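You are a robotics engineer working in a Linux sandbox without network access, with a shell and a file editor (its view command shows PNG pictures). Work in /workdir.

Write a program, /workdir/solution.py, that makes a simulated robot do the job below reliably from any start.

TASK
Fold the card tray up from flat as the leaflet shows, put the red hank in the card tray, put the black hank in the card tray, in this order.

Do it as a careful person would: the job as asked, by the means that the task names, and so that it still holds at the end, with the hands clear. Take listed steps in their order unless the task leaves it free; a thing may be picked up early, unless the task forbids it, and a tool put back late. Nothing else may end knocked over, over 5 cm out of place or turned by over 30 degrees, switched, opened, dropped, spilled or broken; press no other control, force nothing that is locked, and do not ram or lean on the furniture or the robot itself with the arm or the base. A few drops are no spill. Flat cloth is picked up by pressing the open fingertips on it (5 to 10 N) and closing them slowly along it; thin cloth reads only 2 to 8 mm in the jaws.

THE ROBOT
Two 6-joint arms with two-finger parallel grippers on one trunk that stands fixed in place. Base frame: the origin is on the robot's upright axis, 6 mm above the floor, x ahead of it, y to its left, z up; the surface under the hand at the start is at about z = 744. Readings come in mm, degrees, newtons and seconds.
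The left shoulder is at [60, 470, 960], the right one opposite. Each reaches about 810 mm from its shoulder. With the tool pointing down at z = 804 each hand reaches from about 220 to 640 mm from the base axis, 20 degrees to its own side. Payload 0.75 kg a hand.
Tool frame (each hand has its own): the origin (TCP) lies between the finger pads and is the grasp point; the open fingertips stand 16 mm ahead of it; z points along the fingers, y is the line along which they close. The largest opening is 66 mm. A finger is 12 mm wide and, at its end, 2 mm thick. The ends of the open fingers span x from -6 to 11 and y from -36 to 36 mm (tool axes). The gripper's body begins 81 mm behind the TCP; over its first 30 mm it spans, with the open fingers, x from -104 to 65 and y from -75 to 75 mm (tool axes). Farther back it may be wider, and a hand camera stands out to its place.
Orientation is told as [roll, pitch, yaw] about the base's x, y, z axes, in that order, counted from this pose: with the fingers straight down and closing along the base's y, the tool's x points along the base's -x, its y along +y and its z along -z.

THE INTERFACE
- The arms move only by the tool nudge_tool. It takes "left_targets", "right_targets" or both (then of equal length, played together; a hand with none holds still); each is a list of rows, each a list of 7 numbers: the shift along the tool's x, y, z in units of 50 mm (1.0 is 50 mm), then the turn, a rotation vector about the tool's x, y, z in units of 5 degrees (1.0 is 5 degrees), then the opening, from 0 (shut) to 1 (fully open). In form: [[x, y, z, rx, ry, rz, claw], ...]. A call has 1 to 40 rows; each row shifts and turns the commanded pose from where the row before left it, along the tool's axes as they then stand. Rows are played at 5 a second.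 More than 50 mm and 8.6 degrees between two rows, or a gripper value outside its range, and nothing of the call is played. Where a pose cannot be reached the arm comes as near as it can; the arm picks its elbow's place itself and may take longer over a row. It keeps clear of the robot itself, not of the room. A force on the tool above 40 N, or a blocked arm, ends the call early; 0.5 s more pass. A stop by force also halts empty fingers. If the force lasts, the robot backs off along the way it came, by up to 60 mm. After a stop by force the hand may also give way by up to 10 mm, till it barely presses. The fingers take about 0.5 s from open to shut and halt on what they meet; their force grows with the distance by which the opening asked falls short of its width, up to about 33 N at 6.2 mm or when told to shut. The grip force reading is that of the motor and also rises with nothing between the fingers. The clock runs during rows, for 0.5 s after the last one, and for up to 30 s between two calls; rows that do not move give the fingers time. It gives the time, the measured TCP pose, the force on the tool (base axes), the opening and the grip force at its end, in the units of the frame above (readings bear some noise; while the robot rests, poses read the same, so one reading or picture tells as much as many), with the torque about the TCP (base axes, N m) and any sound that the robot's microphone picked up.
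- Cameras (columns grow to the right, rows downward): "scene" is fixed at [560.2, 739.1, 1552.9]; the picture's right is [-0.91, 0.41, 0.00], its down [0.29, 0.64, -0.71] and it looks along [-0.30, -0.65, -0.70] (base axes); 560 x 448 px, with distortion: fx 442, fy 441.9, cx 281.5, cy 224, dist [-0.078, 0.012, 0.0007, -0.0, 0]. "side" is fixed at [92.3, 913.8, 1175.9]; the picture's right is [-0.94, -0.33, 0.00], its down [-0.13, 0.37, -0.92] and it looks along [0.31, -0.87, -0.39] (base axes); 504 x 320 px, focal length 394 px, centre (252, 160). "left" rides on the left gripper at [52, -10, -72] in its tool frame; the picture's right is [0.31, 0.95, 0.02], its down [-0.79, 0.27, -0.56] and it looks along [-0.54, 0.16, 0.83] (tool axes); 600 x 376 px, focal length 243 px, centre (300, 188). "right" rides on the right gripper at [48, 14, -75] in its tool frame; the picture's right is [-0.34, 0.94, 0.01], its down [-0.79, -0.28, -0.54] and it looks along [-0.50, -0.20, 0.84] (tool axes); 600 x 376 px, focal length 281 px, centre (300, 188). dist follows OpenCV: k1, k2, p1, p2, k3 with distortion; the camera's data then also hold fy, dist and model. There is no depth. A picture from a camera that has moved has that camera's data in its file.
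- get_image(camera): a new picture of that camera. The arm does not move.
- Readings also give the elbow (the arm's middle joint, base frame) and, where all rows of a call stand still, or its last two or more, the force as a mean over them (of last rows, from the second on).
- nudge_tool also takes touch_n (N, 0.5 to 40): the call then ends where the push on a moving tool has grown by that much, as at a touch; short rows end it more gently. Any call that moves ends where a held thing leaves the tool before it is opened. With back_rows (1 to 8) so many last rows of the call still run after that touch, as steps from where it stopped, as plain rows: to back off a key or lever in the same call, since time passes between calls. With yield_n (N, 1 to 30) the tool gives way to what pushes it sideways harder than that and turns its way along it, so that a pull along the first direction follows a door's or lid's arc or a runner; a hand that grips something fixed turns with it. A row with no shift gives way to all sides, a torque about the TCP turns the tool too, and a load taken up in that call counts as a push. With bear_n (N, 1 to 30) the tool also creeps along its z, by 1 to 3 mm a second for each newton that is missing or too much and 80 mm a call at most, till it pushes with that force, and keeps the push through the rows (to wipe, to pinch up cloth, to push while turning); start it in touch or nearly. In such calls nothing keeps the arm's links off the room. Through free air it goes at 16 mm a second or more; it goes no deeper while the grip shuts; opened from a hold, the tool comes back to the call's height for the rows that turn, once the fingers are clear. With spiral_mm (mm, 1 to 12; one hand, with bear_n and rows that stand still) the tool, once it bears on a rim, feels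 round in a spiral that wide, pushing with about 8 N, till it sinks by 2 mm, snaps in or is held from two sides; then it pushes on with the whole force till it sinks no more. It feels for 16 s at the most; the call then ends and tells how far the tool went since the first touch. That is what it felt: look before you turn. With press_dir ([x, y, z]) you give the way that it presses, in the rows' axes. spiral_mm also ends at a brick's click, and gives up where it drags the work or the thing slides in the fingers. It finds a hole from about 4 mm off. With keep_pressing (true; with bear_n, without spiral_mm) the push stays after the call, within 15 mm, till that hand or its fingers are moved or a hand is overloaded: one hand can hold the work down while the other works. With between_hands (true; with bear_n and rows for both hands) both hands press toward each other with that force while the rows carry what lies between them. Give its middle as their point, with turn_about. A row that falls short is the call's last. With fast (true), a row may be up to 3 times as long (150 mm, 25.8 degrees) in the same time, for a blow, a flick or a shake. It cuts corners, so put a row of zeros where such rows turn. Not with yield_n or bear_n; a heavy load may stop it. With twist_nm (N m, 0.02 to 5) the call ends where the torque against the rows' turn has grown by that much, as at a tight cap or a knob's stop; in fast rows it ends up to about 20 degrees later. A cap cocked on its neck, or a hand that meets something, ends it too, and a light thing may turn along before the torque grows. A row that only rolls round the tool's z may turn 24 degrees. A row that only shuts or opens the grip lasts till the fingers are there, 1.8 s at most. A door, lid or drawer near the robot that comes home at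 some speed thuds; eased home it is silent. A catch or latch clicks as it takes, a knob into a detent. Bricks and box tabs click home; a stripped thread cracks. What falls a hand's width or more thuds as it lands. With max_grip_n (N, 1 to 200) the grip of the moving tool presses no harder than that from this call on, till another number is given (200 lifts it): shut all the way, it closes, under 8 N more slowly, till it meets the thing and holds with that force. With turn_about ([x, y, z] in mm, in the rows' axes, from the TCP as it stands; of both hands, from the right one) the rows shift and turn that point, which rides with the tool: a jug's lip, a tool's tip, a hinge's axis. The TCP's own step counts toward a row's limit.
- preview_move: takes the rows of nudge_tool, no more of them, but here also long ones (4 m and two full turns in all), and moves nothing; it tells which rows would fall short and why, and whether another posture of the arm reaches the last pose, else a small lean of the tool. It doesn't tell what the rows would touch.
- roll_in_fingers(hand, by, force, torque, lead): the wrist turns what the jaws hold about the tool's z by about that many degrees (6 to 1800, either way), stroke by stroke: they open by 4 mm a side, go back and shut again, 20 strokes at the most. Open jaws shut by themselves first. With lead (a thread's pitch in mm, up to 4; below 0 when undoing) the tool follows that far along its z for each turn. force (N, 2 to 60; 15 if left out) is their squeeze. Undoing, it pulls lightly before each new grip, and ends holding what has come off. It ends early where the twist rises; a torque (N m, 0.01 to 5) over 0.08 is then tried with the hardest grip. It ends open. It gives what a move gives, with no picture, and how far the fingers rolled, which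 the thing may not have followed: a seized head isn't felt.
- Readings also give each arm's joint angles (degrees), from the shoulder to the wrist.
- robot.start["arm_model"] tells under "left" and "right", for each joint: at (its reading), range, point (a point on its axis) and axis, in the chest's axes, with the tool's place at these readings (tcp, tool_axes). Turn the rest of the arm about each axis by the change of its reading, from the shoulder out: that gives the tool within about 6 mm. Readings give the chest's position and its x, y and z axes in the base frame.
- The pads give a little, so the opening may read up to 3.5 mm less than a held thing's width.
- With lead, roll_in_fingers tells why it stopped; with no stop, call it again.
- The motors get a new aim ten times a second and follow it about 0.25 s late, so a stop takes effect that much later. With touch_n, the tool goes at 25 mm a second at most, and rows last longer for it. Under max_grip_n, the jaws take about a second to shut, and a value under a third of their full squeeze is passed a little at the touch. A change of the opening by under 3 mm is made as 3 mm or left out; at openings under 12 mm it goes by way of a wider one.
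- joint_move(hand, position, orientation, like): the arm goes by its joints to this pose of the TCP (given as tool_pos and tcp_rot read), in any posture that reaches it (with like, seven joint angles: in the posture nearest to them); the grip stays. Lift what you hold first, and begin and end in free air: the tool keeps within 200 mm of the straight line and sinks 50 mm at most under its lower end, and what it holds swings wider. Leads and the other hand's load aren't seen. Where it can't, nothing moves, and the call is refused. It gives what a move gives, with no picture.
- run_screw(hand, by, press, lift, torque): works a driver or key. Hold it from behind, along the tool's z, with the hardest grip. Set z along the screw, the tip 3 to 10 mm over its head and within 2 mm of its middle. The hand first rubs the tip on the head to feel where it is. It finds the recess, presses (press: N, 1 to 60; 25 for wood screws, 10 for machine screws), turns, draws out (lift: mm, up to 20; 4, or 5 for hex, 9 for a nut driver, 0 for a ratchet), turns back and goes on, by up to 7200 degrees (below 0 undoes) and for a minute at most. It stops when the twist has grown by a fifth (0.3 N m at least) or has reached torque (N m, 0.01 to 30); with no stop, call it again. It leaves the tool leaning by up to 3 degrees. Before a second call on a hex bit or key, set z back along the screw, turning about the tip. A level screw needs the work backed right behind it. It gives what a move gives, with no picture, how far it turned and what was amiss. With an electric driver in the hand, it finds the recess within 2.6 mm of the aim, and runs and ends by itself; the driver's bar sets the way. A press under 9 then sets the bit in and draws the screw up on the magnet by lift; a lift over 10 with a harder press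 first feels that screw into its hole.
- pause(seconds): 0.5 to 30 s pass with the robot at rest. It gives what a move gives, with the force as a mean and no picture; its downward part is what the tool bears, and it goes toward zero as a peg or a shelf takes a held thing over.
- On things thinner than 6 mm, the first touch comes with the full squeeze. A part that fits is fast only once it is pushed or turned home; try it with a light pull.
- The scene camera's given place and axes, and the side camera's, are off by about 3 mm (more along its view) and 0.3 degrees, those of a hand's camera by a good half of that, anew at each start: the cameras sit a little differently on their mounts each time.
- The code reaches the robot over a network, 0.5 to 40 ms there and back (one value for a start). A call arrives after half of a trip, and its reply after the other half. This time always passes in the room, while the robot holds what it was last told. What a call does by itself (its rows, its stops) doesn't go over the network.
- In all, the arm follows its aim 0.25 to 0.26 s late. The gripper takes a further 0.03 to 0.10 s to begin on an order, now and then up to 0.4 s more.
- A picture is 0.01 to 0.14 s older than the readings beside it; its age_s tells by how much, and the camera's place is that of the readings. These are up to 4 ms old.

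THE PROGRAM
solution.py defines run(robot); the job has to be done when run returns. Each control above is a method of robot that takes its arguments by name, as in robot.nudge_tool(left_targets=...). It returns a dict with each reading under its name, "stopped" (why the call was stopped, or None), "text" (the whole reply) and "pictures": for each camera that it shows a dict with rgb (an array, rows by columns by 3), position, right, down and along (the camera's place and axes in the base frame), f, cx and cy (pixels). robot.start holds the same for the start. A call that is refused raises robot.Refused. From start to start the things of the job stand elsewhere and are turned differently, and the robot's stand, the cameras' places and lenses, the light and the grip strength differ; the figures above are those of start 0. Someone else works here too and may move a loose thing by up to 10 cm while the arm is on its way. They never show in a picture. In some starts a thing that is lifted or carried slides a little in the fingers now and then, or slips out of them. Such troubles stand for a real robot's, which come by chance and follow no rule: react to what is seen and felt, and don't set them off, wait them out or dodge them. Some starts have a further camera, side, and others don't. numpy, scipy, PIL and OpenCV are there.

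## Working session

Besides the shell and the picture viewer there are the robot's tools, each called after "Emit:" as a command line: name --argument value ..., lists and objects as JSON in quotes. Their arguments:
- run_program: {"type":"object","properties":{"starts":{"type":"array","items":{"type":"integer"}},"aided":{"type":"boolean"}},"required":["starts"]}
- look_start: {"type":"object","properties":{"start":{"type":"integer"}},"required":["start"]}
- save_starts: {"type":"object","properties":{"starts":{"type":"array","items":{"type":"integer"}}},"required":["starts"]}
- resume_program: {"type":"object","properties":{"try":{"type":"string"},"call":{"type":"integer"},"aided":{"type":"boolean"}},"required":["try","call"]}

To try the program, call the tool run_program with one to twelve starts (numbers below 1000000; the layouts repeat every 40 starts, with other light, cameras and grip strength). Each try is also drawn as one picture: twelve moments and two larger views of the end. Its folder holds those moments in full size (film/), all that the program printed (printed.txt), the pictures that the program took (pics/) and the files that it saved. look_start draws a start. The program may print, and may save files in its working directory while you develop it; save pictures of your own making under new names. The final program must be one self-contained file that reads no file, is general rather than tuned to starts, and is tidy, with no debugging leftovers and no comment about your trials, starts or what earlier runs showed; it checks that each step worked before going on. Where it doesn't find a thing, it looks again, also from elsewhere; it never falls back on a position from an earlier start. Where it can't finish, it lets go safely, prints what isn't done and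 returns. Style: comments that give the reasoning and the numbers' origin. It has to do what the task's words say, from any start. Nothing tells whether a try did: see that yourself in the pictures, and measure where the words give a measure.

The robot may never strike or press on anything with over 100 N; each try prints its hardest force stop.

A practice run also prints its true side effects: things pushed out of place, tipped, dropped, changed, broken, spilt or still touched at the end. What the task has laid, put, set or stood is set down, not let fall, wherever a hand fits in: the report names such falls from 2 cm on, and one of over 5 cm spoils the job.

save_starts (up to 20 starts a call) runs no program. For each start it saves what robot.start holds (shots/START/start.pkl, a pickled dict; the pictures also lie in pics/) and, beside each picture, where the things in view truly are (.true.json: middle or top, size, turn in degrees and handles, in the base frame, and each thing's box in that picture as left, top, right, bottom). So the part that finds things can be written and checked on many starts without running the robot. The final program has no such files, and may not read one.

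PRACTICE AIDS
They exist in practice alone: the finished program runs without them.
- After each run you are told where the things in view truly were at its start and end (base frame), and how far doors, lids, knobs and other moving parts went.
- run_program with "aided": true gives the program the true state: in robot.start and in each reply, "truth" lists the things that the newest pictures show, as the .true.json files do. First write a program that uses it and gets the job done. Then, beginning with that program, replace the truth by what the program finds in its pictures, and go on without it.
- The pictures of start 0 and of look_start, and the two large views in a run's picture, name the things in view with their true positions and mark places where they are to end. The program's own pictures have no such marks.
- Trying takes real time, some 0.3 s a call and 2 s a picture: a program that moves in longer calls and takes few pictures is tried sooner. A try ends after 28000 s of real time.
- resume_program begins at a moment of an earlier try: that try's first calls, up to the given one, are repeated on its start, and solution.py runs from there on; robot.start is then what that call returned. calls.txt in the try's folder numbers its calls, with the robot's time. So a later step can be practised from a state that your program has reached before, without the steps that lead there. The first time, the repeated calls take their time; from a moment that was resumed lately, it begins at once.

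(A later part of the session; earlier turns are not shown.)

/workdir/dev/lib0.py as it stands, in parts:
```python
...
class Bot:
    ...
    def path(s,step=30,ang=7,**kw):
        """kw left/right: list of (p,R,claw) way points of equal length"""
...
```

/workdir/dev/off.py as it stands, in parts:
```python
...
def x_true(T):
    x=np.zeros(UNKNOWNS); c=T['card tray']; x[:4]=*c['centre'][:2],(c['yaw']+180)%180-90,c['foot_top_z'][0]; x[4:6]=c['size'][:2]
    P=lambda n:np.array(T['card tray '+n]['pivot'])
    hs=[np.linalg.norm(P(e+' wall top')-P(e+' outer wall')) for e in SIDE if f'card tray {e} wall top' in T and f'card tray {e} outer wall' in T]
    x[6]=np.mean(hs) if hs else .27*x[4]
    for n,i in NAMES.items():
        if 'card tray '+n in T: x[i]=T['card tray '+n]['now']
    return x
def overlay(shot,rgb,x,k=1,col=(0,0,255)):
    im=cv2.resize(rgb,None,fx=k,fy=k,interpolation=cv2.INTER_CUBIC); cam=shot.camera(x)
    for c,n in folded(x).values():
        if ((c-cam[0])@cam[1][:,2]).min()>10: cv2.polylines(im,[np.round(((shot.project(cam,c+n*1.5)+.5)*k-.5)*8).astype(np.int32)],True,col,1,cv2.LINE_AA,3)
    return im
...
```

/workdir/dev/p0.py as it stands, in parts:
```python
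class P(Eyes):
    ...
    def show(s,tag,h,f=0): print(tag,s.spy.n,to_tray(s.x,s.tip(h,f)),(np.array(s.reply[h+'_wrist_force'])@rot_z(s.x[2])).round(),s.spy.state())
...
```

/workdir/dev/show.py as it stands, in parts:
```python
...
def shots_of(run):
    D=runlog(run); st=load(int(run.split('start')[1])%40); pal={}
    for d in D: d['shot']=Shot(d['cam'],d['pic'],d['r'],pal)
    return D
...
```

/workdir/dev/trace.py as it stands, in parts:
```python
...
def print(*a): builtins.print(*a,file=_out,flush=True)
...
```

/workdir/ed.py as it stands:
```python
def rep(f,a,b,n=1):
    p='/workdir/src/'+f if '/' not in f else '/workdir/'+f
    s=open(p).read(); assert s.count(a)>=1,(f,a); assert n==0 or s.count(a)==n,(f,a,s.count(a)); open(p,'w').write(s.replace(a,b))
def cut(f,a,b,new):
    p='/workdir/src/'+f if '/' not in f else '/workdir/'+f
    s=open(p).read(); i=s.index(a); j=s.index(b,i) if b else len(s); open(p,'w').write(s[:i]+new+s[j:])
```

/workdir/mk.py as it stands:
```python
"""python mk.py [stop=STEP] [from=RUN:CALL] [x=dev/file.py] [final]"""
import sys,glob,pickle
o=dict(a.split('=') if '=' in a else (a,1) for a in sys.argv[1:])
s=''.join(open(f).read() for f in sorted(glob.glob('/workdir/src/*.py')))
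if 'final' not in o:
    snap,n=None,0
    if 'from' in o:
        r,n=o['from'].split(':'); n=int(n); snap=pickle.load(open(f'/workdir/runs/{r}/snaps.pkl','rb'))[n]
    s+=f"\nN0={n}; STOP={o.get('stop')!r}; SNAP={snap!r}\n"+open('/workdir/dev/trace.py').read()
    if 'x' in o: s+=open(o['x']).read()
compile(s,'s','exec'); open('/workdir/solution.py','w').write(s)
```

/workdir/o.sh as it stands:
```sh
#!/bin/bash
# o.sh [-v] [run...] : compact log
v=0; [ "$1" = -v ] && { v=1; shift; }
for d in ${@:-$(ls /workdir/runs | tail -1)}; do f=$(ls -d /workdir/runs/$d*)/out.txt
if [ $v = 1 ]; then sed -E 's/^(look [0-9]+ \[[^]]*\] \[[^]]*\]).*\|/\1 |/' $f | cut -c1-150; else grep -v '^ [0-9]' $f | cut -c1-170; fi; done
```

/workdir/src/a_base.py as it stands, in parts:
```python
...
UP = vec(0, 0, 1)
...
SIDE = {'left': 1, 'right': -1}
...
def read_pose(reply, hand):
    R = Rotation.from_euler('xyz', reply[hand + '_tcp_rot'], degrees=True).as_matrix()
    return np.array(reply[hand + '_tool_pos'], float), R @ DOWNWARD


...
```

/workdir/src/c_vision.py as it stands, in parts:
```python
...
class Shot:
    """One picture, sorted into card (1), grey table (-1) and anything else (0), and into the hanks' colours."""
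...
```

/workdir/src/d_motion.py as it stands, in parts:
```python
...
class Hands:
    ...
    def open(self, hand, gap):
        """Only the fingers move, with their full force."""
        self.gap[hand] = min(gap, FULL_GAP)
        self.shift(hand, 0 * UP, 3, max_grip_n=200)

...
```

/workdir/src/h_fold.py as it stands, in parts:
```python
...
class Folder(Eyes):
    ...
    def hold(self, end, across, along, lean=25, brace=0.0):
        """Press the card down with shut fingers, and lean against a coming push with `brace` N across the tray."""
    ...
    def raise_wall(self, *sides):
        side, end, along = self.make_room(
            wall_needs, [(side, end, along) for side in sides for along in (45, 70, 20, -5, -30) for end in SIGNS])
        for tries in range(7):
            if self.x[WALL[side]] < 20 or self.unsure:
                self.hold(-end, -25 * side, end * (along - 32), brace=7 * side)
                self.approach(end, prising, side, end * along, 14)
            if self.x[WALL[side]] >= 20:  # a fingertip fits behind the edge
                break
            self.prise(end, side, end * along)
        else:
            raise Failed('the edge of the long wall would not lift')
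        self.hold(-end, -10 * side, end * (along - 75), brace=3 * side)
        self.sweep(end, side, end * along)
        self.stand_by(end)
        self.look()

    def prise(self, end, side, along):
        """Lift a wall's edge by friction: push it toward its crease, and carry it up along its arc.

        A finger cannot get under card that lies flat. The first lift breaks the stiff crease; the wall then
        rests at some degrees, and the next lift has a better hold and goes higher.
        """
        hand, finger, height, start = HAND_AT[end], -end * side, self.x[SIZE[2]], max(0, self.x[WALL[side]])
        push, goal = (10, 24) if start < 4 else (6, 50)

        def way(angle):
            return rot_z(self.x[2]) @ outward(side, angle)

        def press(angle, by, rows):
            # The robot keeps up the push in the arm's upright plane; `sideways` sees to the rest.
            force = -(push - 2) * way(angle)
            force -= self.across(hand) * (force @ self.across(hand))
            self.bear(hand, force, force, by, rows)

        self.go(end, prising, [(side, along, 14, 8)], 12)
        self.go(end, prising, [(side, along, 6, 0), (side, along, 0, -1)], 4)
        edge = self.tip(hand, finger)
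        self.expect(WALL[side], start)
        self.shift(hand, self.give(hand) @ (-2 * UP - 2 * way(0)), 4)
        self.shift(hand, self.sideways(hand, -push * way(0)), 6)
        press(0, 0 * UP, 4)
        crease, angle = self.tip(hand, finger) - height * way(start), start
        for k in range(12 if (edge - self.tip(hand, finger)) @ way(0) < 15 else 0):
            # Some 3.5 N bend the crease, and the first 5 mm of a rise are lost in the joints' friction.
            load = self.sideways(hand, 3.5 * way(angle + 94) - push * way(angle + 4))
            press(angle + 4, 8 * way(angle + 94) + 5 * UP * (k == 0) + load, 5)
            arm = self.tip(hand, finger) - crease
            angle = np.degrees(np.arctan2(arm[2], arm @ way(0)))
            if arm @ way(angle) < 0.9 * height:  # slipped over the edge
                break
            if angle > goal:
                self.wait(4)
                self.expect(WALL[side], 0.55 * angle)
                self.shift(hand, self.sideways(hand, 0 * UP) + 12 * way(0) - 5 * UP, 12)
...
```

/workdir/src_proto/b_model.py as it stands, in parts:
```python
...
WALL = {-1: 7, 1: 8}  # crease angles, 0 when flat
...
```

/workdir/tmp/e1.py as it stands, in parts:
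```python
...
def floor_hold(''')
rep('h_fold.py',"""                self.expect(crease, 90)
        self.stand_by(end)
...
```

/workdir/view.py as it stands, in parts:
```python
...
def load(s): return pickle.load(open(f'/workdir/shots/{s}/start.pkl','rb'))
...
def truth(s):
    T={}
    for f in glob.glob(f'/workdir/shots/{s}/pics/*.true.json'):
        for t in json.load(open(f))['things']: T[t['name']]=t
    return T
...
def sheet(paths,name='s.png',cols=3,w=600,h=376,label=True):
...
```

```bash
cd /workdir; bash o.sh -v 051_start1 | sed -n '/== raise_wall\[-1 1\]/,/call 237/p' | cut -c1-110 | awk 'NR<=175' | grep -v sweep | grep -v pinch
```

```text
== raise_wall[-1 1] call 33 t=48 real=34
room wall_needs (-1, -1, -30) [21]
look 38 [0.98] [443 -140 25] |444,-141 y25
 39 l holdi[25 62 25] e[0 1 1] [25 63 7] f[0 -0 1] g0.0 
 40 l bear [25 64 3] f[1 1 18] g0.0 
 41 l bear [24 62 3] f[8 8 20] g0.0 
look 46 [0.98] [443 -141 24] |444,-142 y25
== prise[-1 -1 30] call 46 t=68 real=55
 47 r prisi[-1 30 14 8] e[1 0 -0] [-102 27 16] f[2 1 1] g66.1 
 48 r prisi[-1 30 0 -1] e[0 1 1] [-89 28 9] f[-4 -0 2] g66.1 
 49 r shift [-89 29 8] f[-7 -1 4] g66.1 
 50 r shift [-89 28 8] f[-8 3 3] g66.1 
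 51 r bear [-89 28 7] f[-13 0 8] g66.1 
 52 r bear [-89 24 7] f[-6 0 -3] g66.1 
 53 r bear [-70 21 20] f[-1 0 -2] g66.1 
look 59 [0.98] [443 -141 25] |444,-142 y25
== prise[-1 -1 30] call 59 t=81 real=78
 60 r prisi[-1 30 14 8] e[-3 -0 -2] [-106 26 14] f[-1 -0 1] g66.1 
 61 r prisi[-1 30 0 -1] e[0 4 1] [-89 31 8] f[-6 -0 3] g66.1 
 62 r shift [-89 31 8] f[-7 -1 3] g66.1 
 63 r shift [-89 31 8] f[-9 2 3] g66.1 
 64 r bear [-89 32 7] f[-14 -0 7] g66.1 
 65 r bear [-89 27 7] f[-5 1 -2] g66.1 
 66 r bear [-68 22 20] f[-1 -0 -2] g66.1 
look 72 [0.98] [443 -141 25] |444,-142 y25
== prise[-1 -1 30] call 72 t=95 real=100
 73 r prisi[-1 30 14 8] e[-1 -0 -2] [-104 27 15] f[-0 0 1] g66.1 
 74 r prisi[-1 30 0 -1] e[-0 3 1] [-89 30 8] f[-7 -0 4] g66.1 
 75 r shift [-89 31 8] f[-8 -1 6] g66.1 
 76 r shift [-89 31 8] f[-7 2 1] g66.1 
 77 r bear [-89 31 8] f[-11 -1 6] g66.1 
 78 r bear [-89 31 9] f[-7 1 -2] g66.1 F2
 79 r bear [-88 31 12] f[-11 0 -3] g66.1 F5 |444,-143 y25
 80 r bear [-88 31 14] f[-10 0 -5] g66.1 F8
 81 r bear [-87 31 18] f[-14 -2 -6] g66.1 F13
 82 r bear [-84 31 27] f[-14 -3 -3] g66.1 F23
 83 r bear [-75 31 42] f[-16 -2 2] g66.1 F43
 85 r shift [-73 35 47] f[5 0 -2] g66.1 F24
look 91 [0.97] [443 -141 25] |444,-143 y25
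 93 l shift [48 69 7] f[-2 7 0] g0.0 |444,-142 y25
look 98 [0.98] [443 -141 25] |444,-142 y25
 99 l holdi[10 105 25] e[-0 -0 5] [10 105 11] f[0 -1 1] g0.0 
 100 l bear [9 108 3] f[0 3 18] g0.0 
 101 l bear [9 108 3] f[3 6 24] g0.0 
look 106 [0.98] [444 -142 25] |444,-143 y25
look 123 [0.98] [448 -142 27] |449,-143 y27
== raise_wall[1] call 123 t=168 real=200
== draw[-1 -1 384 -72 11] call 123 t=168 real=201
 124 l shift [20 112 4] f[-2 6 1] g0.0 
look 130 [0.88] [448 -142 27] |449,-143 y27
look 138 [0.99] [389 -74 10] |390,-75 y10
room wall_needs (1, -1, 45) [21]
look 143 [0.93] [388 -74 11] |390,-75 y10
 144 l holdi[-25 -13 25] e[3 2 -3] [-22 -11 3] f[-0 -0 2] g0.0 
 145 l bear [-22 -11 2] f[-0 4 19] g0.0 
 146 l bear [-17 -12 3] f[-13 4 24] g0.0 
look 151 [0.91] [389 -74 10] |390,-75 y10
== prise[-1 1 -45] call 151 t=208 real=240
 152 r prisi[1 -45 14 8] e[0 -0 -0] [103 -48 16] f[1 0 1] g65.8 
 153 r prisi[1 -45 0 -1] e[4 -3 1] [93 -51 8] f[7 2 1] g66.1 
 154 r shift [92 -51 8] f[6 -0 1] g66.1 
 155 r shift [89 -46 8] f[7 -1 3] g66.1 
 156 r bear [88 -45 8] f[14 4 -2] g66.1 
 157 r bear [88 -45 15] f[15 2 -5] g66.1 B9
 158 r bear [67 -25 20] f[5 3 -3] g65.8 B0
look 164 [0.91] [389 -74 11] |390,-75 y10
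== prise[-1 1 -45] call 164 t=221 real=258
 165 r prisi[1 -45 14 8] e[-1 1 -1] [102 -47 16] f[1 0 0] g65.8 
 166 r prisi[1 -45 0 -1] e[2 -2 1] [91 -50 8] f[7 2 -1] g66.1 
 167 r shift [90 -49 8] f[7 0 2] g66.1 
 168 r shift [89 -48 8] f[8 -1 3] g66.1 
 169 r bear [88 -48 8] f[15 4 -2] g66.1 
 170 r bear [87 -48 16] f[16 1 -5] g66.1 B10
 171 r bear [74 -39 23] f[6 2 -2] g65.8 B0
look 177 [0.92] [390 -74 11] |390,-75 y10
== prise[-1 1 -45] call 177 t=236 real=277
 178 r prisi[1 -45 14 8] e[-1 -1 -0] [102 -49 16] f[1 0 1] g65.8 |391,-75 y10
 179 r prisi[1 -45 0 -1] e[3 -1 1] [92 -49 9] f[7 3 -1] g66.1 
 180 r shift [91 -49 8] f[8 1 1] g66.1 
 181 r shift [89 -47 8] f[7 -0 3] g65.8 
 182 r bear [88 -47 8] f[15 3 -1] g66.1 
 183 r bear [88 -47 15] f[15 3 -4] g66.1 B9
 184 r bear [68 -29 20] f[5 1 -2] g65.8 B0
look 190 [0.92] [390 -74 11] |391,-75 y10
== prise[-1 1 -45] call 190 t=250 real=296
 191 r prisi[1 -45 14 8] e[-1 -1 -3] [102 -49 13] f[1 0 -0] g65.8 
 192 r prisi[1 -45 0 -1] e[3 -2 1] [91 -50 8] f[8 1 -1] g65.8 
 193 r shift [91 -50 8] f[7 0 1] g66.1 
 194 r shift [89 -45 8] f[8 -0 1] g66.1 
 195 r bear [88 -45 8] f[14 4 -3] g66.1 B1
 196 r bear [88 -45 17] f[15 1 -5] g66.1 B10
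 197 r bear [68 -32 22] f[6 4 -3] g65.8 B0
look 203 [0.92] [390 -74 11] |391,-75 y10
== prise[-1 1 -45] call 203 t=264 real=314
 204 r prisi[1 -45 14 8] e[-1 -0 -1] [102 -48 15] f[-0 -1 1] g65.8 
 205 r prisi[1 -45 0 -1] e[5 -2 1] [94 -50 8] f[8 1 -0] g66.1 
 206 r shift [92 -50 8] f[8 1 2] g66.1 
 207 r shift [89 -44 8] f[6 -1 -2] g66.1 
 208 r bear [88 -44 8] f[15 3 -2] g66.1 
 209 r bear [87 -44 17] f[17 4 -5] g66.1 B10
 210 r bear [67 -26 21] f[6 3 -2] g65.8 B0
look 216 [0.93] [390 -74 11] |391,-75 y10
== prise[-1 1 -45] call 216 t=278 real=332
 217 r prisi[1 -45 14 8] e[-1 0 -2] [102 -48 14] f[-2 -0 0] g65.8 
 218 r prisi[1 -45 0 -1] e[2 -2 1] [91 -50 8] f[7 2 -0] g66.1 
 219 r shift [90 -49 8] f[8 1 1] g66.1 
 220 r shift [89 -45 8] f[9 -1 1] g66.1 
 221 r bear [88 -45 8] f[15 2 -3] g66.1 
 222 r bear [87 -45 17] f[14 4 -4] g66.1 B10 |392,-75 y10
 223 r bear [64 -28 22] f[6 2 -2] g65.8 B0
look 229 [0.96] [391 -74 10] |392,-75 y10
== prise[-1 1 -45] call 229 t=292 real=349
 230 r prisi[1 -45 14 8] e[0 -0 -0] [103 -48 16] f[-1 0 1] g65.8 
 231 r prisi[1 -45 0 -1] e[5 -2 1] [94 -50 8] f[9 1 -0] g66.1 
 232 r shift [92 -50 8] f[7 1 2] g66.1 
 233 r shift [89 -46 8] f[8 -1 1] g66.1 
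 234 r bear [88 -45 8] f[16 3 -2] g66.1 
 235 r bear [88 -46 16] f[15 3 -4] g66.1 B9
 236 r bear [67 -25 21] f[6 2 -1] g65.8 B0
While trying to raise 1 long wall(s): the edge of the long wall would not lift
== let_go() call 237 t=304 real=364
```

```bash
cd /workdir && bash o.sh -v 051_start7 | sed -n '/room wall_needs (-1, -1, 70) \[-0/,/call 222/p' | cut -c1-100 | sed 's/ g6[56].[0-9]//' | awk 'NR<=100'; python - <<'EOF'
import pickle
for s in (1,2,3,7):
    L=pickle.load(open(f'/workdir/runs/051_start{s}/log.pkl','rb'))['log']
    print(s,L[20]['x'][:7].round(1))
EOF
```

```text
room wall_needs (-1, -1, 70) [-0]
look 133 [0.99] [342 49 22] |337,49 y22
 134 l holdi[25 -38 25] e[0 2 -1] [25 -36 5] f[-0 3 5] g0.0 
 135 l bear [26 -36 4] f[1 5 23] g0.0 
 136 l bear [26 -35 4] f[5 15 30] g0.0 
look 141 [0.95] [341 50 23] |337,49 y22
== prise[-1 -1 -70] call 141 t=207 real=239
 142 r prisi[-1 -70 14 8] e[-1 -1 -3] [-121 -74 13] f[-2 -2 2] 
 143 r prisi[-1 -70 0 -1] e[-0 4 2] [-107 -69 9] f[-4 -2 3] 
 144 r shift [-106 -69 9] f[-4 -0 2] 
 145 r shift [-106 -69 8] f[-11 3 4] 
 146 r bear [-106 -69 8] f[-12 2 6] 
 147 r bear [-106 -72 7] f[-3 2 -4] F1
 148 r bear [-105 -70 10] f[-11 1 -3] F4
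 149 r bear [-105 -71 13] f[-13 -0 -4] F6
 150 r bear [-105 -71 17] f[-14 -2 -4] F11 |337,49 y23
 151 r bear [-103 -71 23] f[-13 -4 -4] F16
 152 r bear [-100 -70 31] f[-15 -3 -6] F24 |337,48 y23
 153 r bear [-63 -80 54] f[-0 0 -2] F6
look 159 [0.96] [342 49 23] |337,48 y22
== prise[-1 -1 -70] call 159 t=229 real=268
 160 r prisi[-1 -70 14 8] e[0 -0 1] [-120 -73 17] f[1 -0 2] 
 161 r prisi[-1 -70 0 -1] e[-2 2 1] [-108 -71 8] f[-8 -6 8] 
 162 r shift [-108 -71 8] f[-9 -4 8] 
 163 r shift [-107 -71 8] f[-10 -3 8] 
 164 r bear [-106 -71 8] f[-4 2 2] 
 165 r bear [-106 -75 8] f[-3 2 -2] 
 166 r bear [-105 -75 11] f[-5 1 -3] F9
 167 r bear [-104 -75 15] f[-7 -1 -4] F14
 168 r bear [-103 -75 20] f[-9 -1 -6] F19
 169 r bear [-101 -75 25] f[-9 -1 -6] F23
 170 r bear [-101 -74 27] f[-11 -1 -11] F24 |338,48 y22
 171 r bear [-101 -74 28] f[-14 -7 -13] |338,48 y23
 172 r bear [-101 -72 31] f[-16 -6 -13] 
 173 r bear [-66 -70 61] f[0 -1 -3] F9
 175 r shift [-75 -66 58] f[5 2 -2] |338,48 y22
look 181 [0.96] [342 48 23] |337,48 y22
== prise[-1 -1 -70] call 181 t=262 real=308
 182 r prisi[-1 -70 14 8] e[0 -0 0] [-119 -73 16] f[0 -0 2] 
 183 r prisi[-1 -70 0 -1] e[-3 4 1] [-109 -69 8] f[-9 -7 10] 
 184 r shift [-108 -69 8] f[-9 -5 10] 
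 185 r shift [-105 -70 8] f[-7 0 7] 
 186 r bear [-105 -70 8] f[-7 1 6] 
 187 r bear [-105 -73 7] f[-3 2 -1] 
 188 r bear [-104 -72 10] f[-8 1 -2] F12
 189 r bear [-103 -72 14] f[-8 -0 -4] F16 |337,47 y22
 190 r bear [-102 -72 19] f[-9 -4 -3] F20
 191 r bear [-101 -72 23] f[-9 0 -10] F24
 192 r bear [-100 -71 24] f[-12 -6 -11] 
 193 r bear [-101 -69 27] f[-15 -5 -13] 
 194 r bear [-101 -69 28] f[-17 -7 -14] 
 195 r bear [-101 -68 30] f[-17 -10 -15] 
 196 r bear [-99 -66 34] f[-20 -9 -15] F28 lf-2 |338,47 y23
 197 r bear [-59 -64 72] f[-1 -1 -2] F23 lf-1 |339,48 y22
 199 r shift [-64 -65 69] f[4 2 -1] F11
look 205 [0.95] [343 48 22] |339,48 y22
== prise[-1 -1 -70] call 205 t=299 real=355
 206 r prisi[-1 -70 14 8] e[-1 -0 -1] [-120 -74 15] f[-0 0 -0] 
 207 r prisi[-1 -70 0 -1] e[0 3 2] [-105 -70 10] f[-2 -1 1] 
 208 r shift [-105 -71 8] f[-3 0 2] 
 209 r shift [-104 -71 8] f[-7 -1 4] |338,47 y22
 210 r bear [-104 -70 8] f[-8 0 3] 
 211 r bear [-104 -73 8] f[-1 1 -2] F12
 212 r bear [-103 -71 12] f[-9 2 -3] F16
 213 r bear [-102 -72 16] f[-6 -2 -2] F19
 214 r bear [-100 -72 20] f[-10 -1 -3] F24
 215 r bear [-99 -72 21] f[-10 -1 -7] F25 lf-2 |339,47 y22
 216 r bear [-99 -71 22] f[-11 -3 -11] F26
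 217 r bear [-98 -70 24] f[-15 -6 -14] F27
 218 r bear [-98 -69 26] f[-16 -7 -14] F28
 219 r bear [-98 -67 28] f[-17 -9 -16] 
 220 r bear [-98 -65 32] f[-21 -10 -17] F29
 221 r bear [-98 -64 34] f[-23 -13 -18] F30
   >> 222 ['stopped in row 5 (left hand): the force on the tool passed its limit at 40 N (the readin
 222 r bear [-95 -59 42] f[-1 0 1] F12 lf-1 |339,48 y22
While trying to raise 1 long wall(s): stopped in row 5 (left hand): the force on the tool passed its
== let_go() call 222 t=325 real=387
1 [ 442.8 -140.3   24.6  754.2  213.1  136.7   52.9]
2 [448.9   6.6 -11.5 744.1 198.8 153.5  54.7]
3 [494.7 -16.4   1.9 754.3 196.6 151.8  62.6]
7 [318.5  36.8   6.7 747.1 228.8 151.1  62.9]
```

```bash
cd /workdir
cat > tmp/e2.py <<'EOF'
import sys; sys.path.insert(0,'/workdir')
from ed import *
rep('h_fold.py',"""        for tries in range(7):
            if self.x[WALL[side]] < 20 or self.unsure:
                self.hold(-end, -25 * side, end * (along - 32), brace=7 * side)
""","""        for push in (10, 12, 14, 16, 16, 16, 16):
            if self.x[WALL[side]] < 20 or self.unsure:
                self.hold(-end, -25 * side, end * (along - 32), brace=7 * side)
""")
rep('h_fold.py',"self.prise(end, side, end * along)","self.prise(end, side, end * along, push)")
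rep('h_fold.py',"def prise(self, end, side, along):","def prise(self, end, side, along, push):")
rep('h_fold.py',"(10, 24) if start < 4","(push, 24) if start < 4")
rep('h_fold.py',"for k in range(12 if","for k in range(18 if")
rep('h_fold.py',"press(angle + 4, 8 * way(angle + 94) + 5 * UP * (k == 0) + load, 5)","press(angle + 4, (5 if angle < 20 else 8) * way(angle + 94) + load, 5)")
EOF
python tmp/e2.py && python mk.py from=051_start1:247 stop=sweep
```

```text
(no output)
```

Emit:
resume_program --try "051_start1" --call 247 --aided true

```text
start 1: the program ran to its end; ended at 440 s after 89 calls; force stops 0; side effects: lead tray is still touched; picture: runs/052_start1/film.png
truly, at the start (base frame, mm): card tray middle [444.0, -141.0, 756.0], turned -65.0 degrees; red hank middle [561.0, 336.0, 766.0], turned 7.0 degrees; card tray inside top [447.0, -140.0, 757.0], turned -65.0 degrees; black hank middle [392.0, -393.0, 766.0], turned 134.0 degrees; card tray left inner wall middle [364.0, 32.0, 756.0], turned to 0.0 degrees (shut 90.0, open 0.0); card tray left wall top middle [377.0, 6.0, 756.0], turned to 0.0 degrees (shut 90.0, open 0.0); card tray front wall middle [357.0, -181.0, 756.0], turned to 0.0 degrees (shut 90.0, open 0.0); card tray left outer wall middle [389.0, -21.0, 756.0], turned to 0.0 degrees (shut 90.0, open 0.0); card tray right front ear middle [414.0, -302.0, 756.0], turned to 0.0 degrees (shut 90.0, open 0.0); card tray left back ear middle [474.0, 19.0, 756.0], turned to 0.0 degrees (shut 90.0, open 0.0); card tray left front ear middle [303.0, -59.0, 756.0], turned to 0.0 degrees (shut 90.0, open 0.0); card tray right outer wall middle [499.0, -262.0, 756.0], turned to 0.0 degrees (shut 90.0, open 0.0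); card tray right wall top middle [511.0, -289.0, 756.0], turned to 0.0 degrees (shut 90.0, open 0.0); card tray right inner wall middle [523.0, -315.0, 756.0], turned to 0.0 degrees (shut 90.0, open 0.0); card tray back wall middle [531.0, -102.0, 756.0], turned to 0.0 degrees (shut 90.0, open 0.0); card tray right back ear middle [585.0, -223.0, 756.0], turned to 0.0 degrees (shut 90.0, open 0.0)
truly, at the end (base frame, mm): card tray middle [392.0, -76.0, 756.0], turned -80.0 degrees; red hank middle [561.0, 336.0, 766.0], turned 7.0 degrees; card tray inside top [396.0, -75.0, 757.0], turned -80.0 degrees; black hank middle [392.0, -393.0, 766.0], turned 134.0 degrees; card tray front wall middle [322.0, -89.0, 782.0], turned to 84.5 degrees (shut 90.0, open 0.0); card tray left outer wall middle [369.0, 54.0, 756.0], turned to 0.1 degrees (shut 90.0, open 0.0); card tray back wall middle [482.0, -60.0, 770.0], turned to 32.5 degrees (shut 90.0, open 0.0); card tray left front ear middle [298.0, 42.0, 781.0], turned to -0.8 degrees (shut 90.0, open 0.0); card tray left wall top middle [363.0, 83.0, 756.0], turned to -0.0 degrees (shut 90.0, open 0.0); card tray right front ear middle [346.0, -220.0, 781.0], turned to -0.8 degrees (shut 90.0, open 0.0); card tray left back ear middle [457.0, 71.0, 769.0], turned to 0.8 degrees (shut 90.0, open 0.0); card tray left inner wall middle [358.0, 112.0, 756.0], turned to -0.0 degrees (shut 90.0, open 0.0); card tray right inner wall middle [427.0, -264.0, 756.0], turned to -0.0 degrees (shut 90.0, open 0.0); card tray right wall top middle [421.0, -235.0, 756.0], turned to -0.0 degrees (shut 90.0, open 0.0); card tray right outer wall middle [416.0, -206.0, 756.0], turned to 0.0 degrees (shut 90.0, open 0.0); card tray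 right back ear middle [505.0, -191.0, 769.0], turned to 0.0 degrees (shut 90.0, open 0.0)
truly, parts that move: card tray left inner wall turns from 90 (shut) to 0 (open) degrees: 0 at the start, 0 to 0 on the way, -0 at the end; card tray left wall top turns from 90 (shut) to 0 (open) degrees: 0 at the start, 0 to 0 on the way, -0 at the end; card tray front wall turns from 90 (shut) to 0 (open) degrees: 0 at the start, 0 to 142.9 on the way, 84.5 at the end; card tray left outer wall turns from 90 (shut) to 0 (open) degrees: 0 at the start, 0 to 2.1 on the way, 0.1 at the end; card tray right front ear turns from 90 (shut) to 0 (open) degrees: 0 at the start, -13.7 to 0 on the way, -0.8 at the end; card tray left back ear turns from 90 (shut) to 0 (open) degrees: 0 at the start, 0 to 2 on the way, 0.8 at the end; card tray left front ear turns from 90 (shut) to 0 (open) degrees: 0 at the start, -13.7 to 0 on the way, -0.8 at the end; card tray right outer wall turns from 90 (shut) to 0 (open) degrees: 0 at the start, 0 to 0 on the way, 0 at the end
```

```bash
cd /workdir && bash o.sh -v | cut -c1-100 | sed 's/ g6[56].[0-9]//' | grep -v 'prisi\[1 -45 14'
```

```text
== raise_wall[1] call 247 t=321 real=379
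room wall_needs (1, -1, 45) [20]
look 252 [0.97] [389 -74 10] |391,-76 y10
 253 l holdi[-25 -13 25] e[0 2 0] [-25 -11 6] f[-1 -0 1] g0.0 
 254 l bear [-24 -10 2] f[-0 2 19] g0.0 
 255 l bear [-23 -11 3] f[-13 6 24] g0.0 
look 260 [0.95] [390 -74 11] |391,-76 y10
== prise[-1 1 -45 10] call 260 t=339 real=397
 262 r prisi[1 -45 0 -1] e[4 -3 1] [93 -51 8] f[7 2 -1] 
 263 r shift [90 -51 8] f[7 2 1] 
 264 r shift [89 -44 8] f[9 -1 -0] 
 265 r bear [88 -44 8] f[16 2 -2] 
 266 r bear [88 -44 11] f[17 3 -3] B4
 267 r bear [88 -45 15] f[14 5 -4] B8
 268 r bear [87 -44 19] f[17 2 -4] B13
 269 r bear [70 -28 20] f[5 3 -2] B0
look 275 [0.96] [390 -74 10] |391,-76 y10
== prise[-1 1 -45 12] call 275 t=356 real=419
 277 r prisi[1 -45 0 -1] e[1 -0 1] [90 -48 8] f[7 2 -1] 
 278 r shift [89 -47 8] f[8 2 1] |392,-76 y10
 279 r shift [88 -42 8] f[13 -2 -2] 
 280 r bear [88 -41 9] f[16 -1 -4] B1
 281 r bear [87 -43 14] f[14 4 -2] B7
 282 r bear [87 -42 18] f[17 2 -4] B12
 283 r bear [86 -42 22] f[17 3 -4] B16
 284 r bear [57 -24 21] f[6 3 -2] B1
look 290 [0.96] [391 -75 10] |392,-76 y10
== prise[-1 1 -45 14] call 290 t=373 real=442
 292 r prisi[1 -45 0 -1] e[3 -2 1] [92 -50 8] f[7 2 -0] 
 293 r shift [90 -50 8] f[7 1 2] 
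 294 r shift [88 -43 8] f[13 -2 -2] 
 295 r bear [88 -43 11] f[18 1 -2] B5
 296 r bear [87 -43 15] f[18 1 -3] B10
 297 r bear [86 -44 20] f[17 3 -4] B15
 298 r bear [85 -43 26] f[18 3 -2] B22
 299 r bear [82 -43 32] f[17 -0 -2] B29
 300 r bear [76 -43 40] f[14 2 2] B41
 302 r shift [94 -71 36] f[-6 -1 1] B20
look 308 [0.96] [391 -75 10] |392,-76 y10
== prise[-1 1 -45 16] call 308 t=399 real=479
 310 r prisi[1 -45 0 -1] e[4 -0 1] [90 -48 8] f[7 2 -2] 
 311 r shift [88 -48 8] f[8 2 2] 
 312 r shift [87 -48 8] f[7 1 1] 
 313 r bear [85 -47 8] f[8 1 2] 
 314 r bear [80 -47 9] f[9 2 -2] B24
 315 r bear [77 -47 15] f[12 1 -2] B32
 316 r bear [73 -47 21] f[11 3 -2] B40
 317 r bear [66 -47 28] f[11 4 -1] B50
 318 r bear [60 -47 33] f[11 0 -1] B59
 320 r shift [76 -58 35] f[-3 -1 -0] B43 |393,-76 y10
look 326 [0.97] [391 -75 10] |393,-76 y10
 328 l shift [-23 -6 3] f[-1 5 2] g0.0 
look 333 [0.98] [391 -75 11] |392,-76 y10
 334 l holdi[-10 30 25] e[-2 -1 4] [-12 29 10] f[0 -2 2] g0.0 
 335 l bear [-12 32 3] f[0 3 19] g0.0 
 336 l bear [-12 32 3] f[-8 2 21] g0.0 
== sweep[-1 1 -45] call 336 t=440 real=531
```

```bash
cd /workdir; for s in 2 3 7; do echo "# $s"; grep -E '^spot' runs/051_start$s/out.txt | head -20; done; cat dev/show.py tmp/hk.py dev/off.py
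```

```text
# 2
spot 33 red ('[574 310]', 88) ('[568 321 757]', 88.0, 0)
spot 33 black ('[677 638]', 172) ('[399 -291 757]', 8.0, 0)
spot 453 red ('[573 309]', 88) ('[568 321 757]', 88.0, 0)
spot 459 red ('[573 313]', 87) ('[568 321 757]', 88.0, 0)
spot 480 red ('[435 6]', 87) ('[436 18 760]', 88.0, 0)
spot 485 black ('[671 642]', 170) ('[399 -291 757]', 8.0, 0)
spot 492 black False ('[399 -291 757]', 8.0, 0)
spot 506 black ('[674 639]', 172) ('[399 -291 757]', 8.0, 0)
spot 513 black False ('[399 -291 757]', 8.0, 0)
spot 528 black ('[395 -295]', 7) ('[399 -291 757]', 8.0, 0)
spot 534 black ('[396 -293]', 7) ('[399 -291 757]', 8.0, 0)
spot 554 black False ('[380 26 760]', 84.0, 0)
spot 568 black False ('[380 26 760]', 84.0, 0)
spot 570 black False ('[380 26 760]', 84.0, 0)
spot 573 black False ('[380 26 760]', 84.0, 0)
spot 576 black False ('[380 26 760]', 84.0, 0)
spot 579 black False ('[380 26 760]', 84.0, 0)
spot 582 black False ('[380 26 760]', 84.0, 0)
spot 585 black False ('[380 26 760]', 84.0, 0)
spot 588 black ('[371 18]', 84) ('[380 26 760]', 84.0, 0)
# 3
spot 33 red ('[428 359]', 10) ('[430 359 766]', 12.0, 0)
spot 33 black ('[469 -415]', 115) ('[469 -422 766]', 114.0, 0)
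spot 562 red ('[426 360]', 10) ('[430 359 766]', 12.0, 0)
spot 568 red ('[422 360]', 11) ('[430 359 766]', 12.0, 0)
spot 588 red ('[474 -5]', 93) ('[476 -2 769]', 93.0, 0)
spot 593 black ('[469 -416]', 115) ('[469 -422 766]', 114.0, 0)
spot 613 black ('[468 -420]', 114) ('[469 -422 766]', 114.0, 0)
spot 633 black False ('[417 -36 769]', 95.0, 0)
spot 648 black False ('[417 -36 769]', 95.0, 0)
spot 650 black False ('[417 -36 769]', 95.0, 0)
spot 653 black False ('[417 -36 769]', 95.0, 0)
spot 656 black False ('[417 -36 769]', 95.0, 0)
spot 659 black False ('[417 -36 769]', 95.0, 0)
spot 662 black False ('[417 -36 769]', 95.0, 0)
spot 665 black False ('[417 -36 769]', 95.0, 0)
spot 668 black False ('[417 -36 769]', 95.0, 0)
spot 671 black ('[403 -33]', 85) ('[417 -36 769]', 95.0, 0)
# 7
spot 33 red ('[378 410]', 176) ('[370 412 757]', 176.0, 0)
spot 33 black ('[402 -267]', 47) ('[397 -266 757]', 36.0, 0)
spot 723 red ('[377 410]', 176) ('[370 412 757]', 176.0, 0)
spot 729 red False ('[370 412 757]', 176.0, 0)
spot 743 red ('[377 410]', 176) ('[370 412 757]', 176.0, 0)
spot 749 red False ('[370 412 757]', 176.0, 0)
spot 763 red ('[378 410]', 175) ('[370 412 757]', 176.0, 0)
spot 769 red False ('[370 412 757]', 176.0, 0)
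spot 783 red ('[378 410]', 176) ('[370 412 757]', 176.0, 0)
spot 789 red False ('[370 412 757]', 176.0, 0)
spot 803 red ('[378 410]', 176) ('[370 412 757]', 176.0, 0)
spot 809 red False ('[370 412 757]', 176.0, 0)
"""python dev/show.py RUN n[c|r|b] ... : picture with true outline (blue) + class map"""
exec(open('/workdir/dev/off.py').read())
def shots_of(run):
    D=runlog(run); st=load(int(run.split('start')[1])%40); pal={}
    for d in D: d['shot']=Shot(d['cam'],d['pic'],d['r'],pal)
    return D
if __name__=='__main__':
    D={d['n']:d for d in shots_of(sys.argv[1])}; ims=[]
    for a in sys.argv[2:]:
        d=D[int(a.rstrip('crb'))]; sh=d['shot']; x=d['x'].copy()
        if 'card tray' in d['T']: x[7:19]=x_true(d['T'])[7:19]
        im=overlay(sh,d['pic']['rgb'].copy(),x); cv2.putText(im,a,(4,16),0,.55,(255,255,0)); ims.append(im)
        if a[-1]=='c': ims.append(np.dstack([np.uint8(sh.card*127+128)]*3))
        if a[-1] in 'rb': ims.append(np.dstack([np.uint8(sh.cord['red' if a[-1]=='r' else 'black'])*255]*3))
    sheet(ims,cols=min(len(ims),4 if len(ims)>6 else 2 if len(ims)==4 else 3),w=450 if len(ims)>6 else 560,h=290 if len(ims)>6 else 360)
exec(open('/workdir/dev/off.py').read())
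ims=[]
for s in range(40):
    st=load(s); T=truth(s); x=x_true(T); out=[]
    for c in ('red','black'):
        t=T[c+' hank']; o=[]
        for n,p in st['pictures'].items():
            sh=Shot(n,p,st,{}); f=find_hank(sh,x,c)
            if f: o.append(f"{n[:2]}:{np.linalg.norm(f[0]-t['centre'][:2]):.0f}/{(f[1]-t['yaw']+90)%180-90:.0f}")
            uv=sh.project(sh.camera(x),np.array(t['centre'])).astype(int)
            if n!='side' and not f and (uv>40).all() and (uv<sh.size-40).all():
                sl=np.s_[uv[1]-40:uv[1]+40,uv[0]-40:uv[0]+40]; im=np.hstack([p['rgb'][sl],np.dstack([np.uint8(sh.cord[c][sl])*255]*3)]); cv2.putText(im,f'{s}{n[:2]}',(0,10),0,.35,(255,255,0)); ims.append(im)
        out.append(' '.join(o))
    print(s,' | '.join(out))
sheet(ims,cols=6,w=200,h=100)
import sys,glob,pickle,time
sys.path.insert(0,'/workdir')
from view import load,truth,save,sheet
for _f in sorted(glob.glob('/workdir/src/*.py')): exec(compile(open(_f).read(),_f,'exec'))
np.set_printoptions(precision=1,suppress=True,linewidth=200)
NAMES={'front wall':7,'back wall':8,'right front ear':9,'left front ear':10,'right back ear':11,'left back ear':12,'right outer wall':13,'right wall top':14,'right inner wall':15,'left outer wall':16,'left wall top':17,'left inner wall':18}
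def x_true(T):
    x=np.zeros(UNKNOWNS); c=T['card tray']; x[:4]=*c['centre'][:2],(c['yaw']+180)%180-90,c['foot_top_z'][0]; x[4:6]=c['size'][:2]
    P=lambda n:np.array(T['card tray '+n]['pivot'])
    hs=[np.linalg.norm(P(e+' wall top')-P(e+' outer wall')) for e in SIDE if f'card tray {e} wall top' in T and f'card tray {e} outer wall' in T]
    x[6]=np.mean(hs) if hs else .27*x[4]
    for n,i in NAMES.items():
        if 'card tray '+n in T: x[i]=T['card tray '+n]['now']
    return x
def overlay(shot,rgb,x,k=1,col=(0,0,255)):
    im=cv2.resize(rgb,None,fx=k,fy=k,interpolation=cv2.INTER_CUBIC); cam=shot.camera(x)
    for c,n in folded(x).values():
        if ((c-cam[0])@cam[1][:,2]).min()>10: cv2.polylines(im,[np.round(((shot.project(cam,c+n*1.5)+.5)*k-.5)*8).astype(np.int32)],True,col,1,cv2.LINE_AA,3)
    return im
def runlog(run):
    D=pickle.load(open(glob.glob(f'/workdir/runs/{run}*/log.pkl')[0] if '_' not in str(run) else f'/workdir/runs/{run}/log.pkl','rb'))['log']
    for d in D:
        if 'png' in d['pic']: d['pic']['rgb']=cv2.imdecode(d['pic'].pop('png'),1)
    return D
```

```bash
cd /workdir && cat > dev/show2.py <<'EOF'
"""python dev/show2.py RUN:n[crb] ..."""
__name__='x'
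exec(open('/workdir/dev/show.py').read())
C={}; ims=[]
for a in sys.argv[1:]:
    r,a=a.split(':')
    if r not in C: C[r]={d['n']:d for d in shots_of(r)}
    d=C[r][int(a.rstrip('crb'))]; sh=d['shot']; im=d['pic']['rgb'].copy(); cv2.putText(im,r[9:]+':'+a+' '+d['cam'],(4,16),0,.55,(255,255,0)); ims.append(im)
    if a[-1]=='c': ims.append(np.dstack([np.uint8(sh.card*127+128)]*3))
    if a[-1] in 'rb': ims.append(np.dstack([np.uint8(sh.cord['red' if a[-1]=='r' else 'black'])*255]*3))
sheet(ims,cols=min(len(ims),4 if len(ims)>6 else 2 if len(ims)==4 else 3),w=450 if len(ims)>6 else 560,h=290 if len(ims)>6 else 360)
EOF
python dev/show2.py 051_start7:729r 051_start2:554b 051_start3:633b 051_start2:482b 051_start2:483b 051_start2:565b
```

```text
bash:  7253 Killed                     python dev/show2.py 051_start7:729r 051_start2:554b 051_start3:633b 051_start2:482b 051_start2:483b 051_start2:565b
```

View /workdir/tmp/s.png

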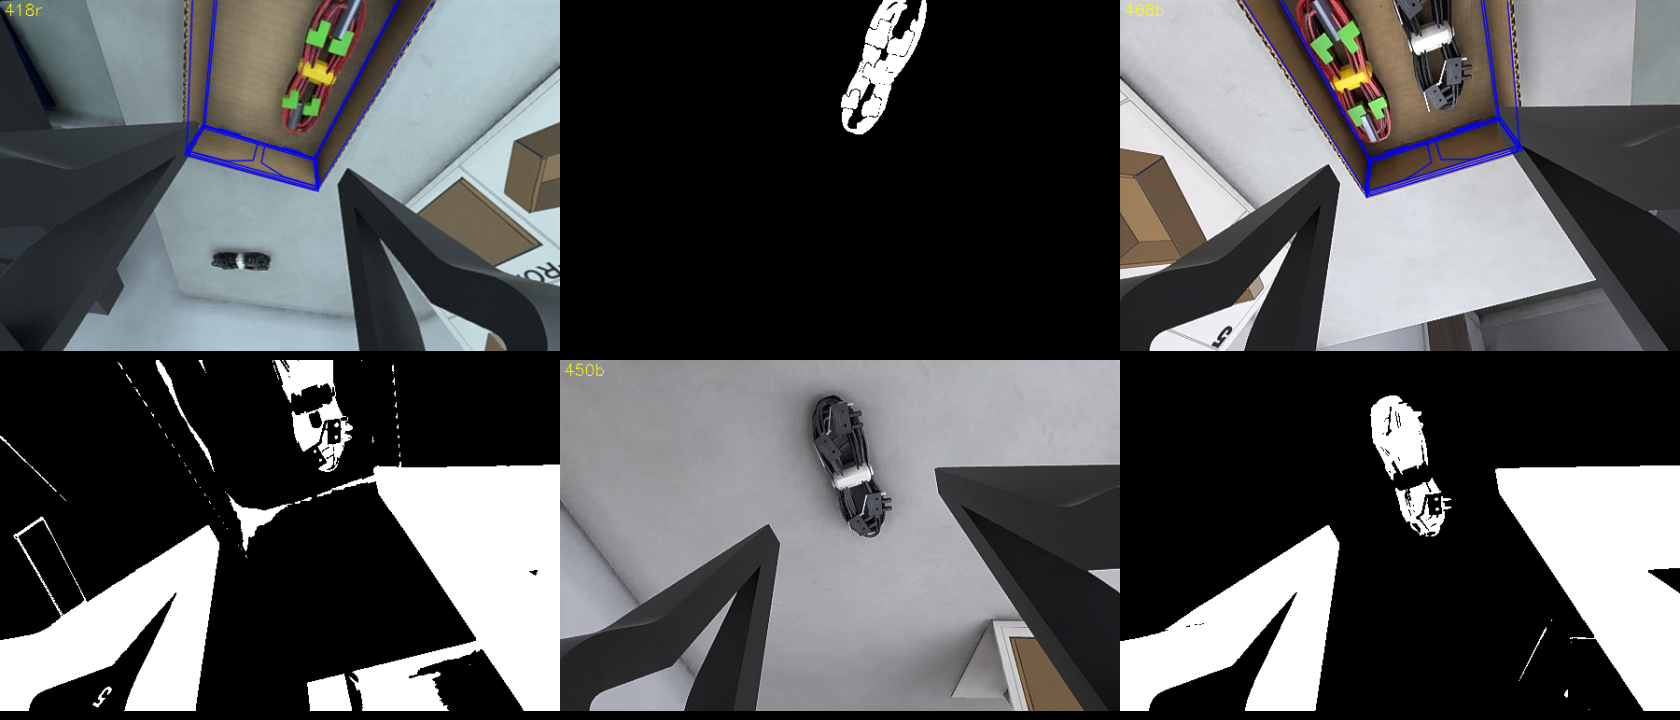

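```bash
cd /workdir && cat > dev/show2.py <<'EOF'
"""python dev/show2.py RUN:n[crbo] ...   (o = true outline)"""
exec(open('/workdir/dev/off.py').read())
def some(run,want):
    """yields log entries with shots, for calls where want(d)"""
    D=pickle.load(open(f'/workdir/runs/{run}/log.pkl','rb'))['log']; pal={}
    for k,d in enumerate(D):
        if want(d) or k<40 or k%7==0:
            p=dict(d['pic']); p['rgb']=cv2.imdecode(p.pop('png'),1); sh=Shot(d['cam'],p,d['r'],pal)
            if want(d): yield dict(d,pic=p,shot=sh)
if __name__=='__main__':
    A=[a.split(':') for a in sys.argv[1:]]; C={}; ims=[]
    for r in {r for r,_ in A}:
        ns={int(a.rstrip('crbo')) for q,a in A if q==r}; C[r]={d['n']:d for d in some(r,lambda d:d['n'] in ns)}
    for r,a in A:
        d=C[r][int(a.rstrip('crbo'))]; sh=d['shot']; im=d['pic']['rgb'].copy()
        if 'o' in a: x=d['x'].copy(); x[7:19]=x_true(d['T'])[7:19]; im=overlay(sh,im,x)
        cv2.putText(im,r[9:]+':'+a+' '+d['cam'],(4,16),0,.55,(255,255,0)); ims.append(im)
        if a[-1]=='c': ims.append(np.dstack([np.uint8(sh.card*127+128)]*3))
        if a[-1] in 'rb': ims.append(np.dstack([np.uint8(np.clip(sh.cord['red' if a[-1]=='r' else 'black'],0,1)*255)]*3))
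    sheet(ims,cols=min(len(ims),4 if len(ims)>6 else 2 if len(ims)==4 else 3),w=450 if len(ims)>6 else 560,h=290 if len(ims)>6 else 360)
EOF
python dev/show2.py 051_start7:729r 051_start2:554b 051_start3:633b 051_start2:482b 051_start2:483b 051_start2:565b
```

```text
(no output)
```

View /workdir/tmp/s.png

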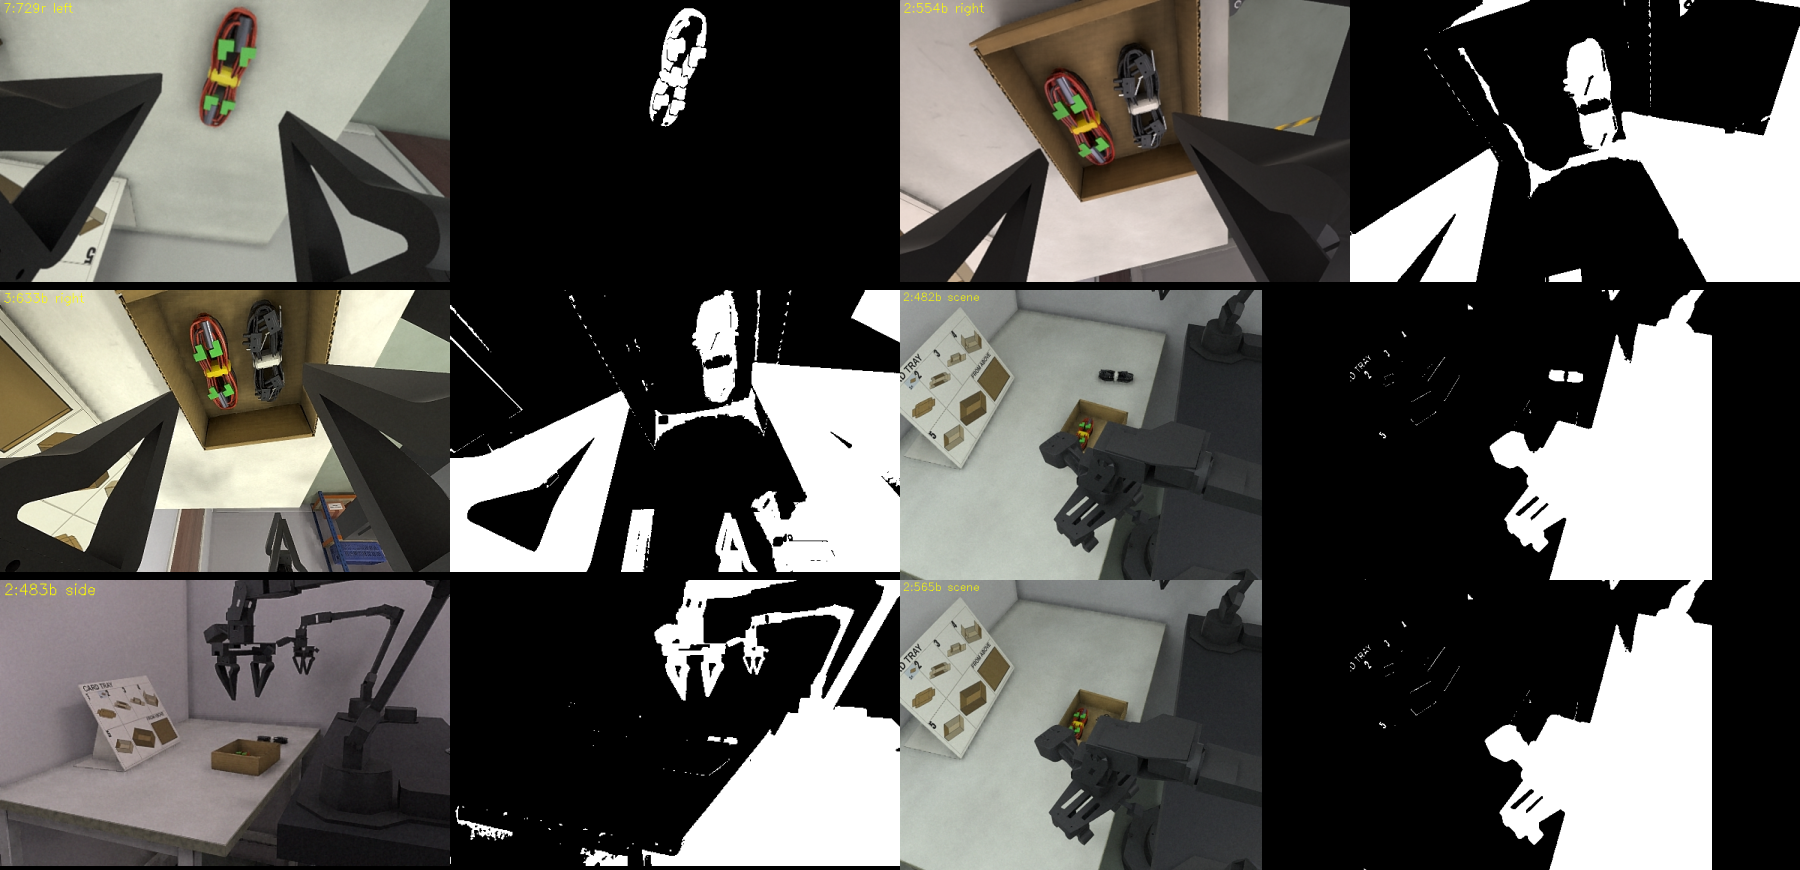

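```bash
cd /workdir && cat > tmp/c1.py <<'EOF'
exec(open('/workdir/dev/off.py').read())
P=[];H=[];C=[]
for s in range(40):
    st=load(s); T=truth(s); P.append(st['pictures']['scene']['position']); H+= [T['red hank']['centre'][:2],np.abs(T['black hank']['centre'][:2])]
    for h in SIDE:
        p=st['pictures'][h]; q,R=read_pose(st,h); pos=(np.array(p['position'])-q)@R; al=np.array(p['along'])@R; dn=np.array(p['down'])@R
        top=al-dn*188/p['f']; C.append([*pos,np.degrees(np.arctan2(top[0],top[2])),p['f']])
P=np.array(P); print(' '.join(f'{a:.0f},{b:.0f},{c:.0f}' for a,b,c in P)); H=np.array(H); print(H.min(0),H.max(0),np.linalg.norm(H-(60,470),axis=1).max())
C=np.array(C); print(C.min(0),C.max(0)); print(sum('side' in load(s)['pictures'] for s in range(40)))
EOF
python tmp/c1.py
```

```text
560,739,1553 -285,466,1890 258,681,1529 800,961,1652 768,310,1656 662,-414,1687 -182,-576,1971 85,736,1414 210,746,1727 563,1014,1471 -162,316,1634 334,736,1458 128,859,1600 129,799,1450 237,946,1733 786,818,1776 467,759,1455 497,679,1430 625,545,1524 -244,374,1423 264,1158,1642 250,794,1376 159,521,1635 255,557,1585 -270,224,1734 92,-562,1673 -488,867,1716 -264,421,1420 236,1029,1655 678,314,1612 641,679,1340 317,-493,1668 598,482,1638 347,783,1383 -318,1216,1814 -248,470,1920 -394,-495,1831 174,725,1486 219,662,1517 22,1015,1533
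[251. 181.] [626. 522.] 613.3530793922861
[ 41.8 -19.3 -76.8  -7.3 238.3] [ 57.6  17.9 -69.2   5.5 302. ]
40
```

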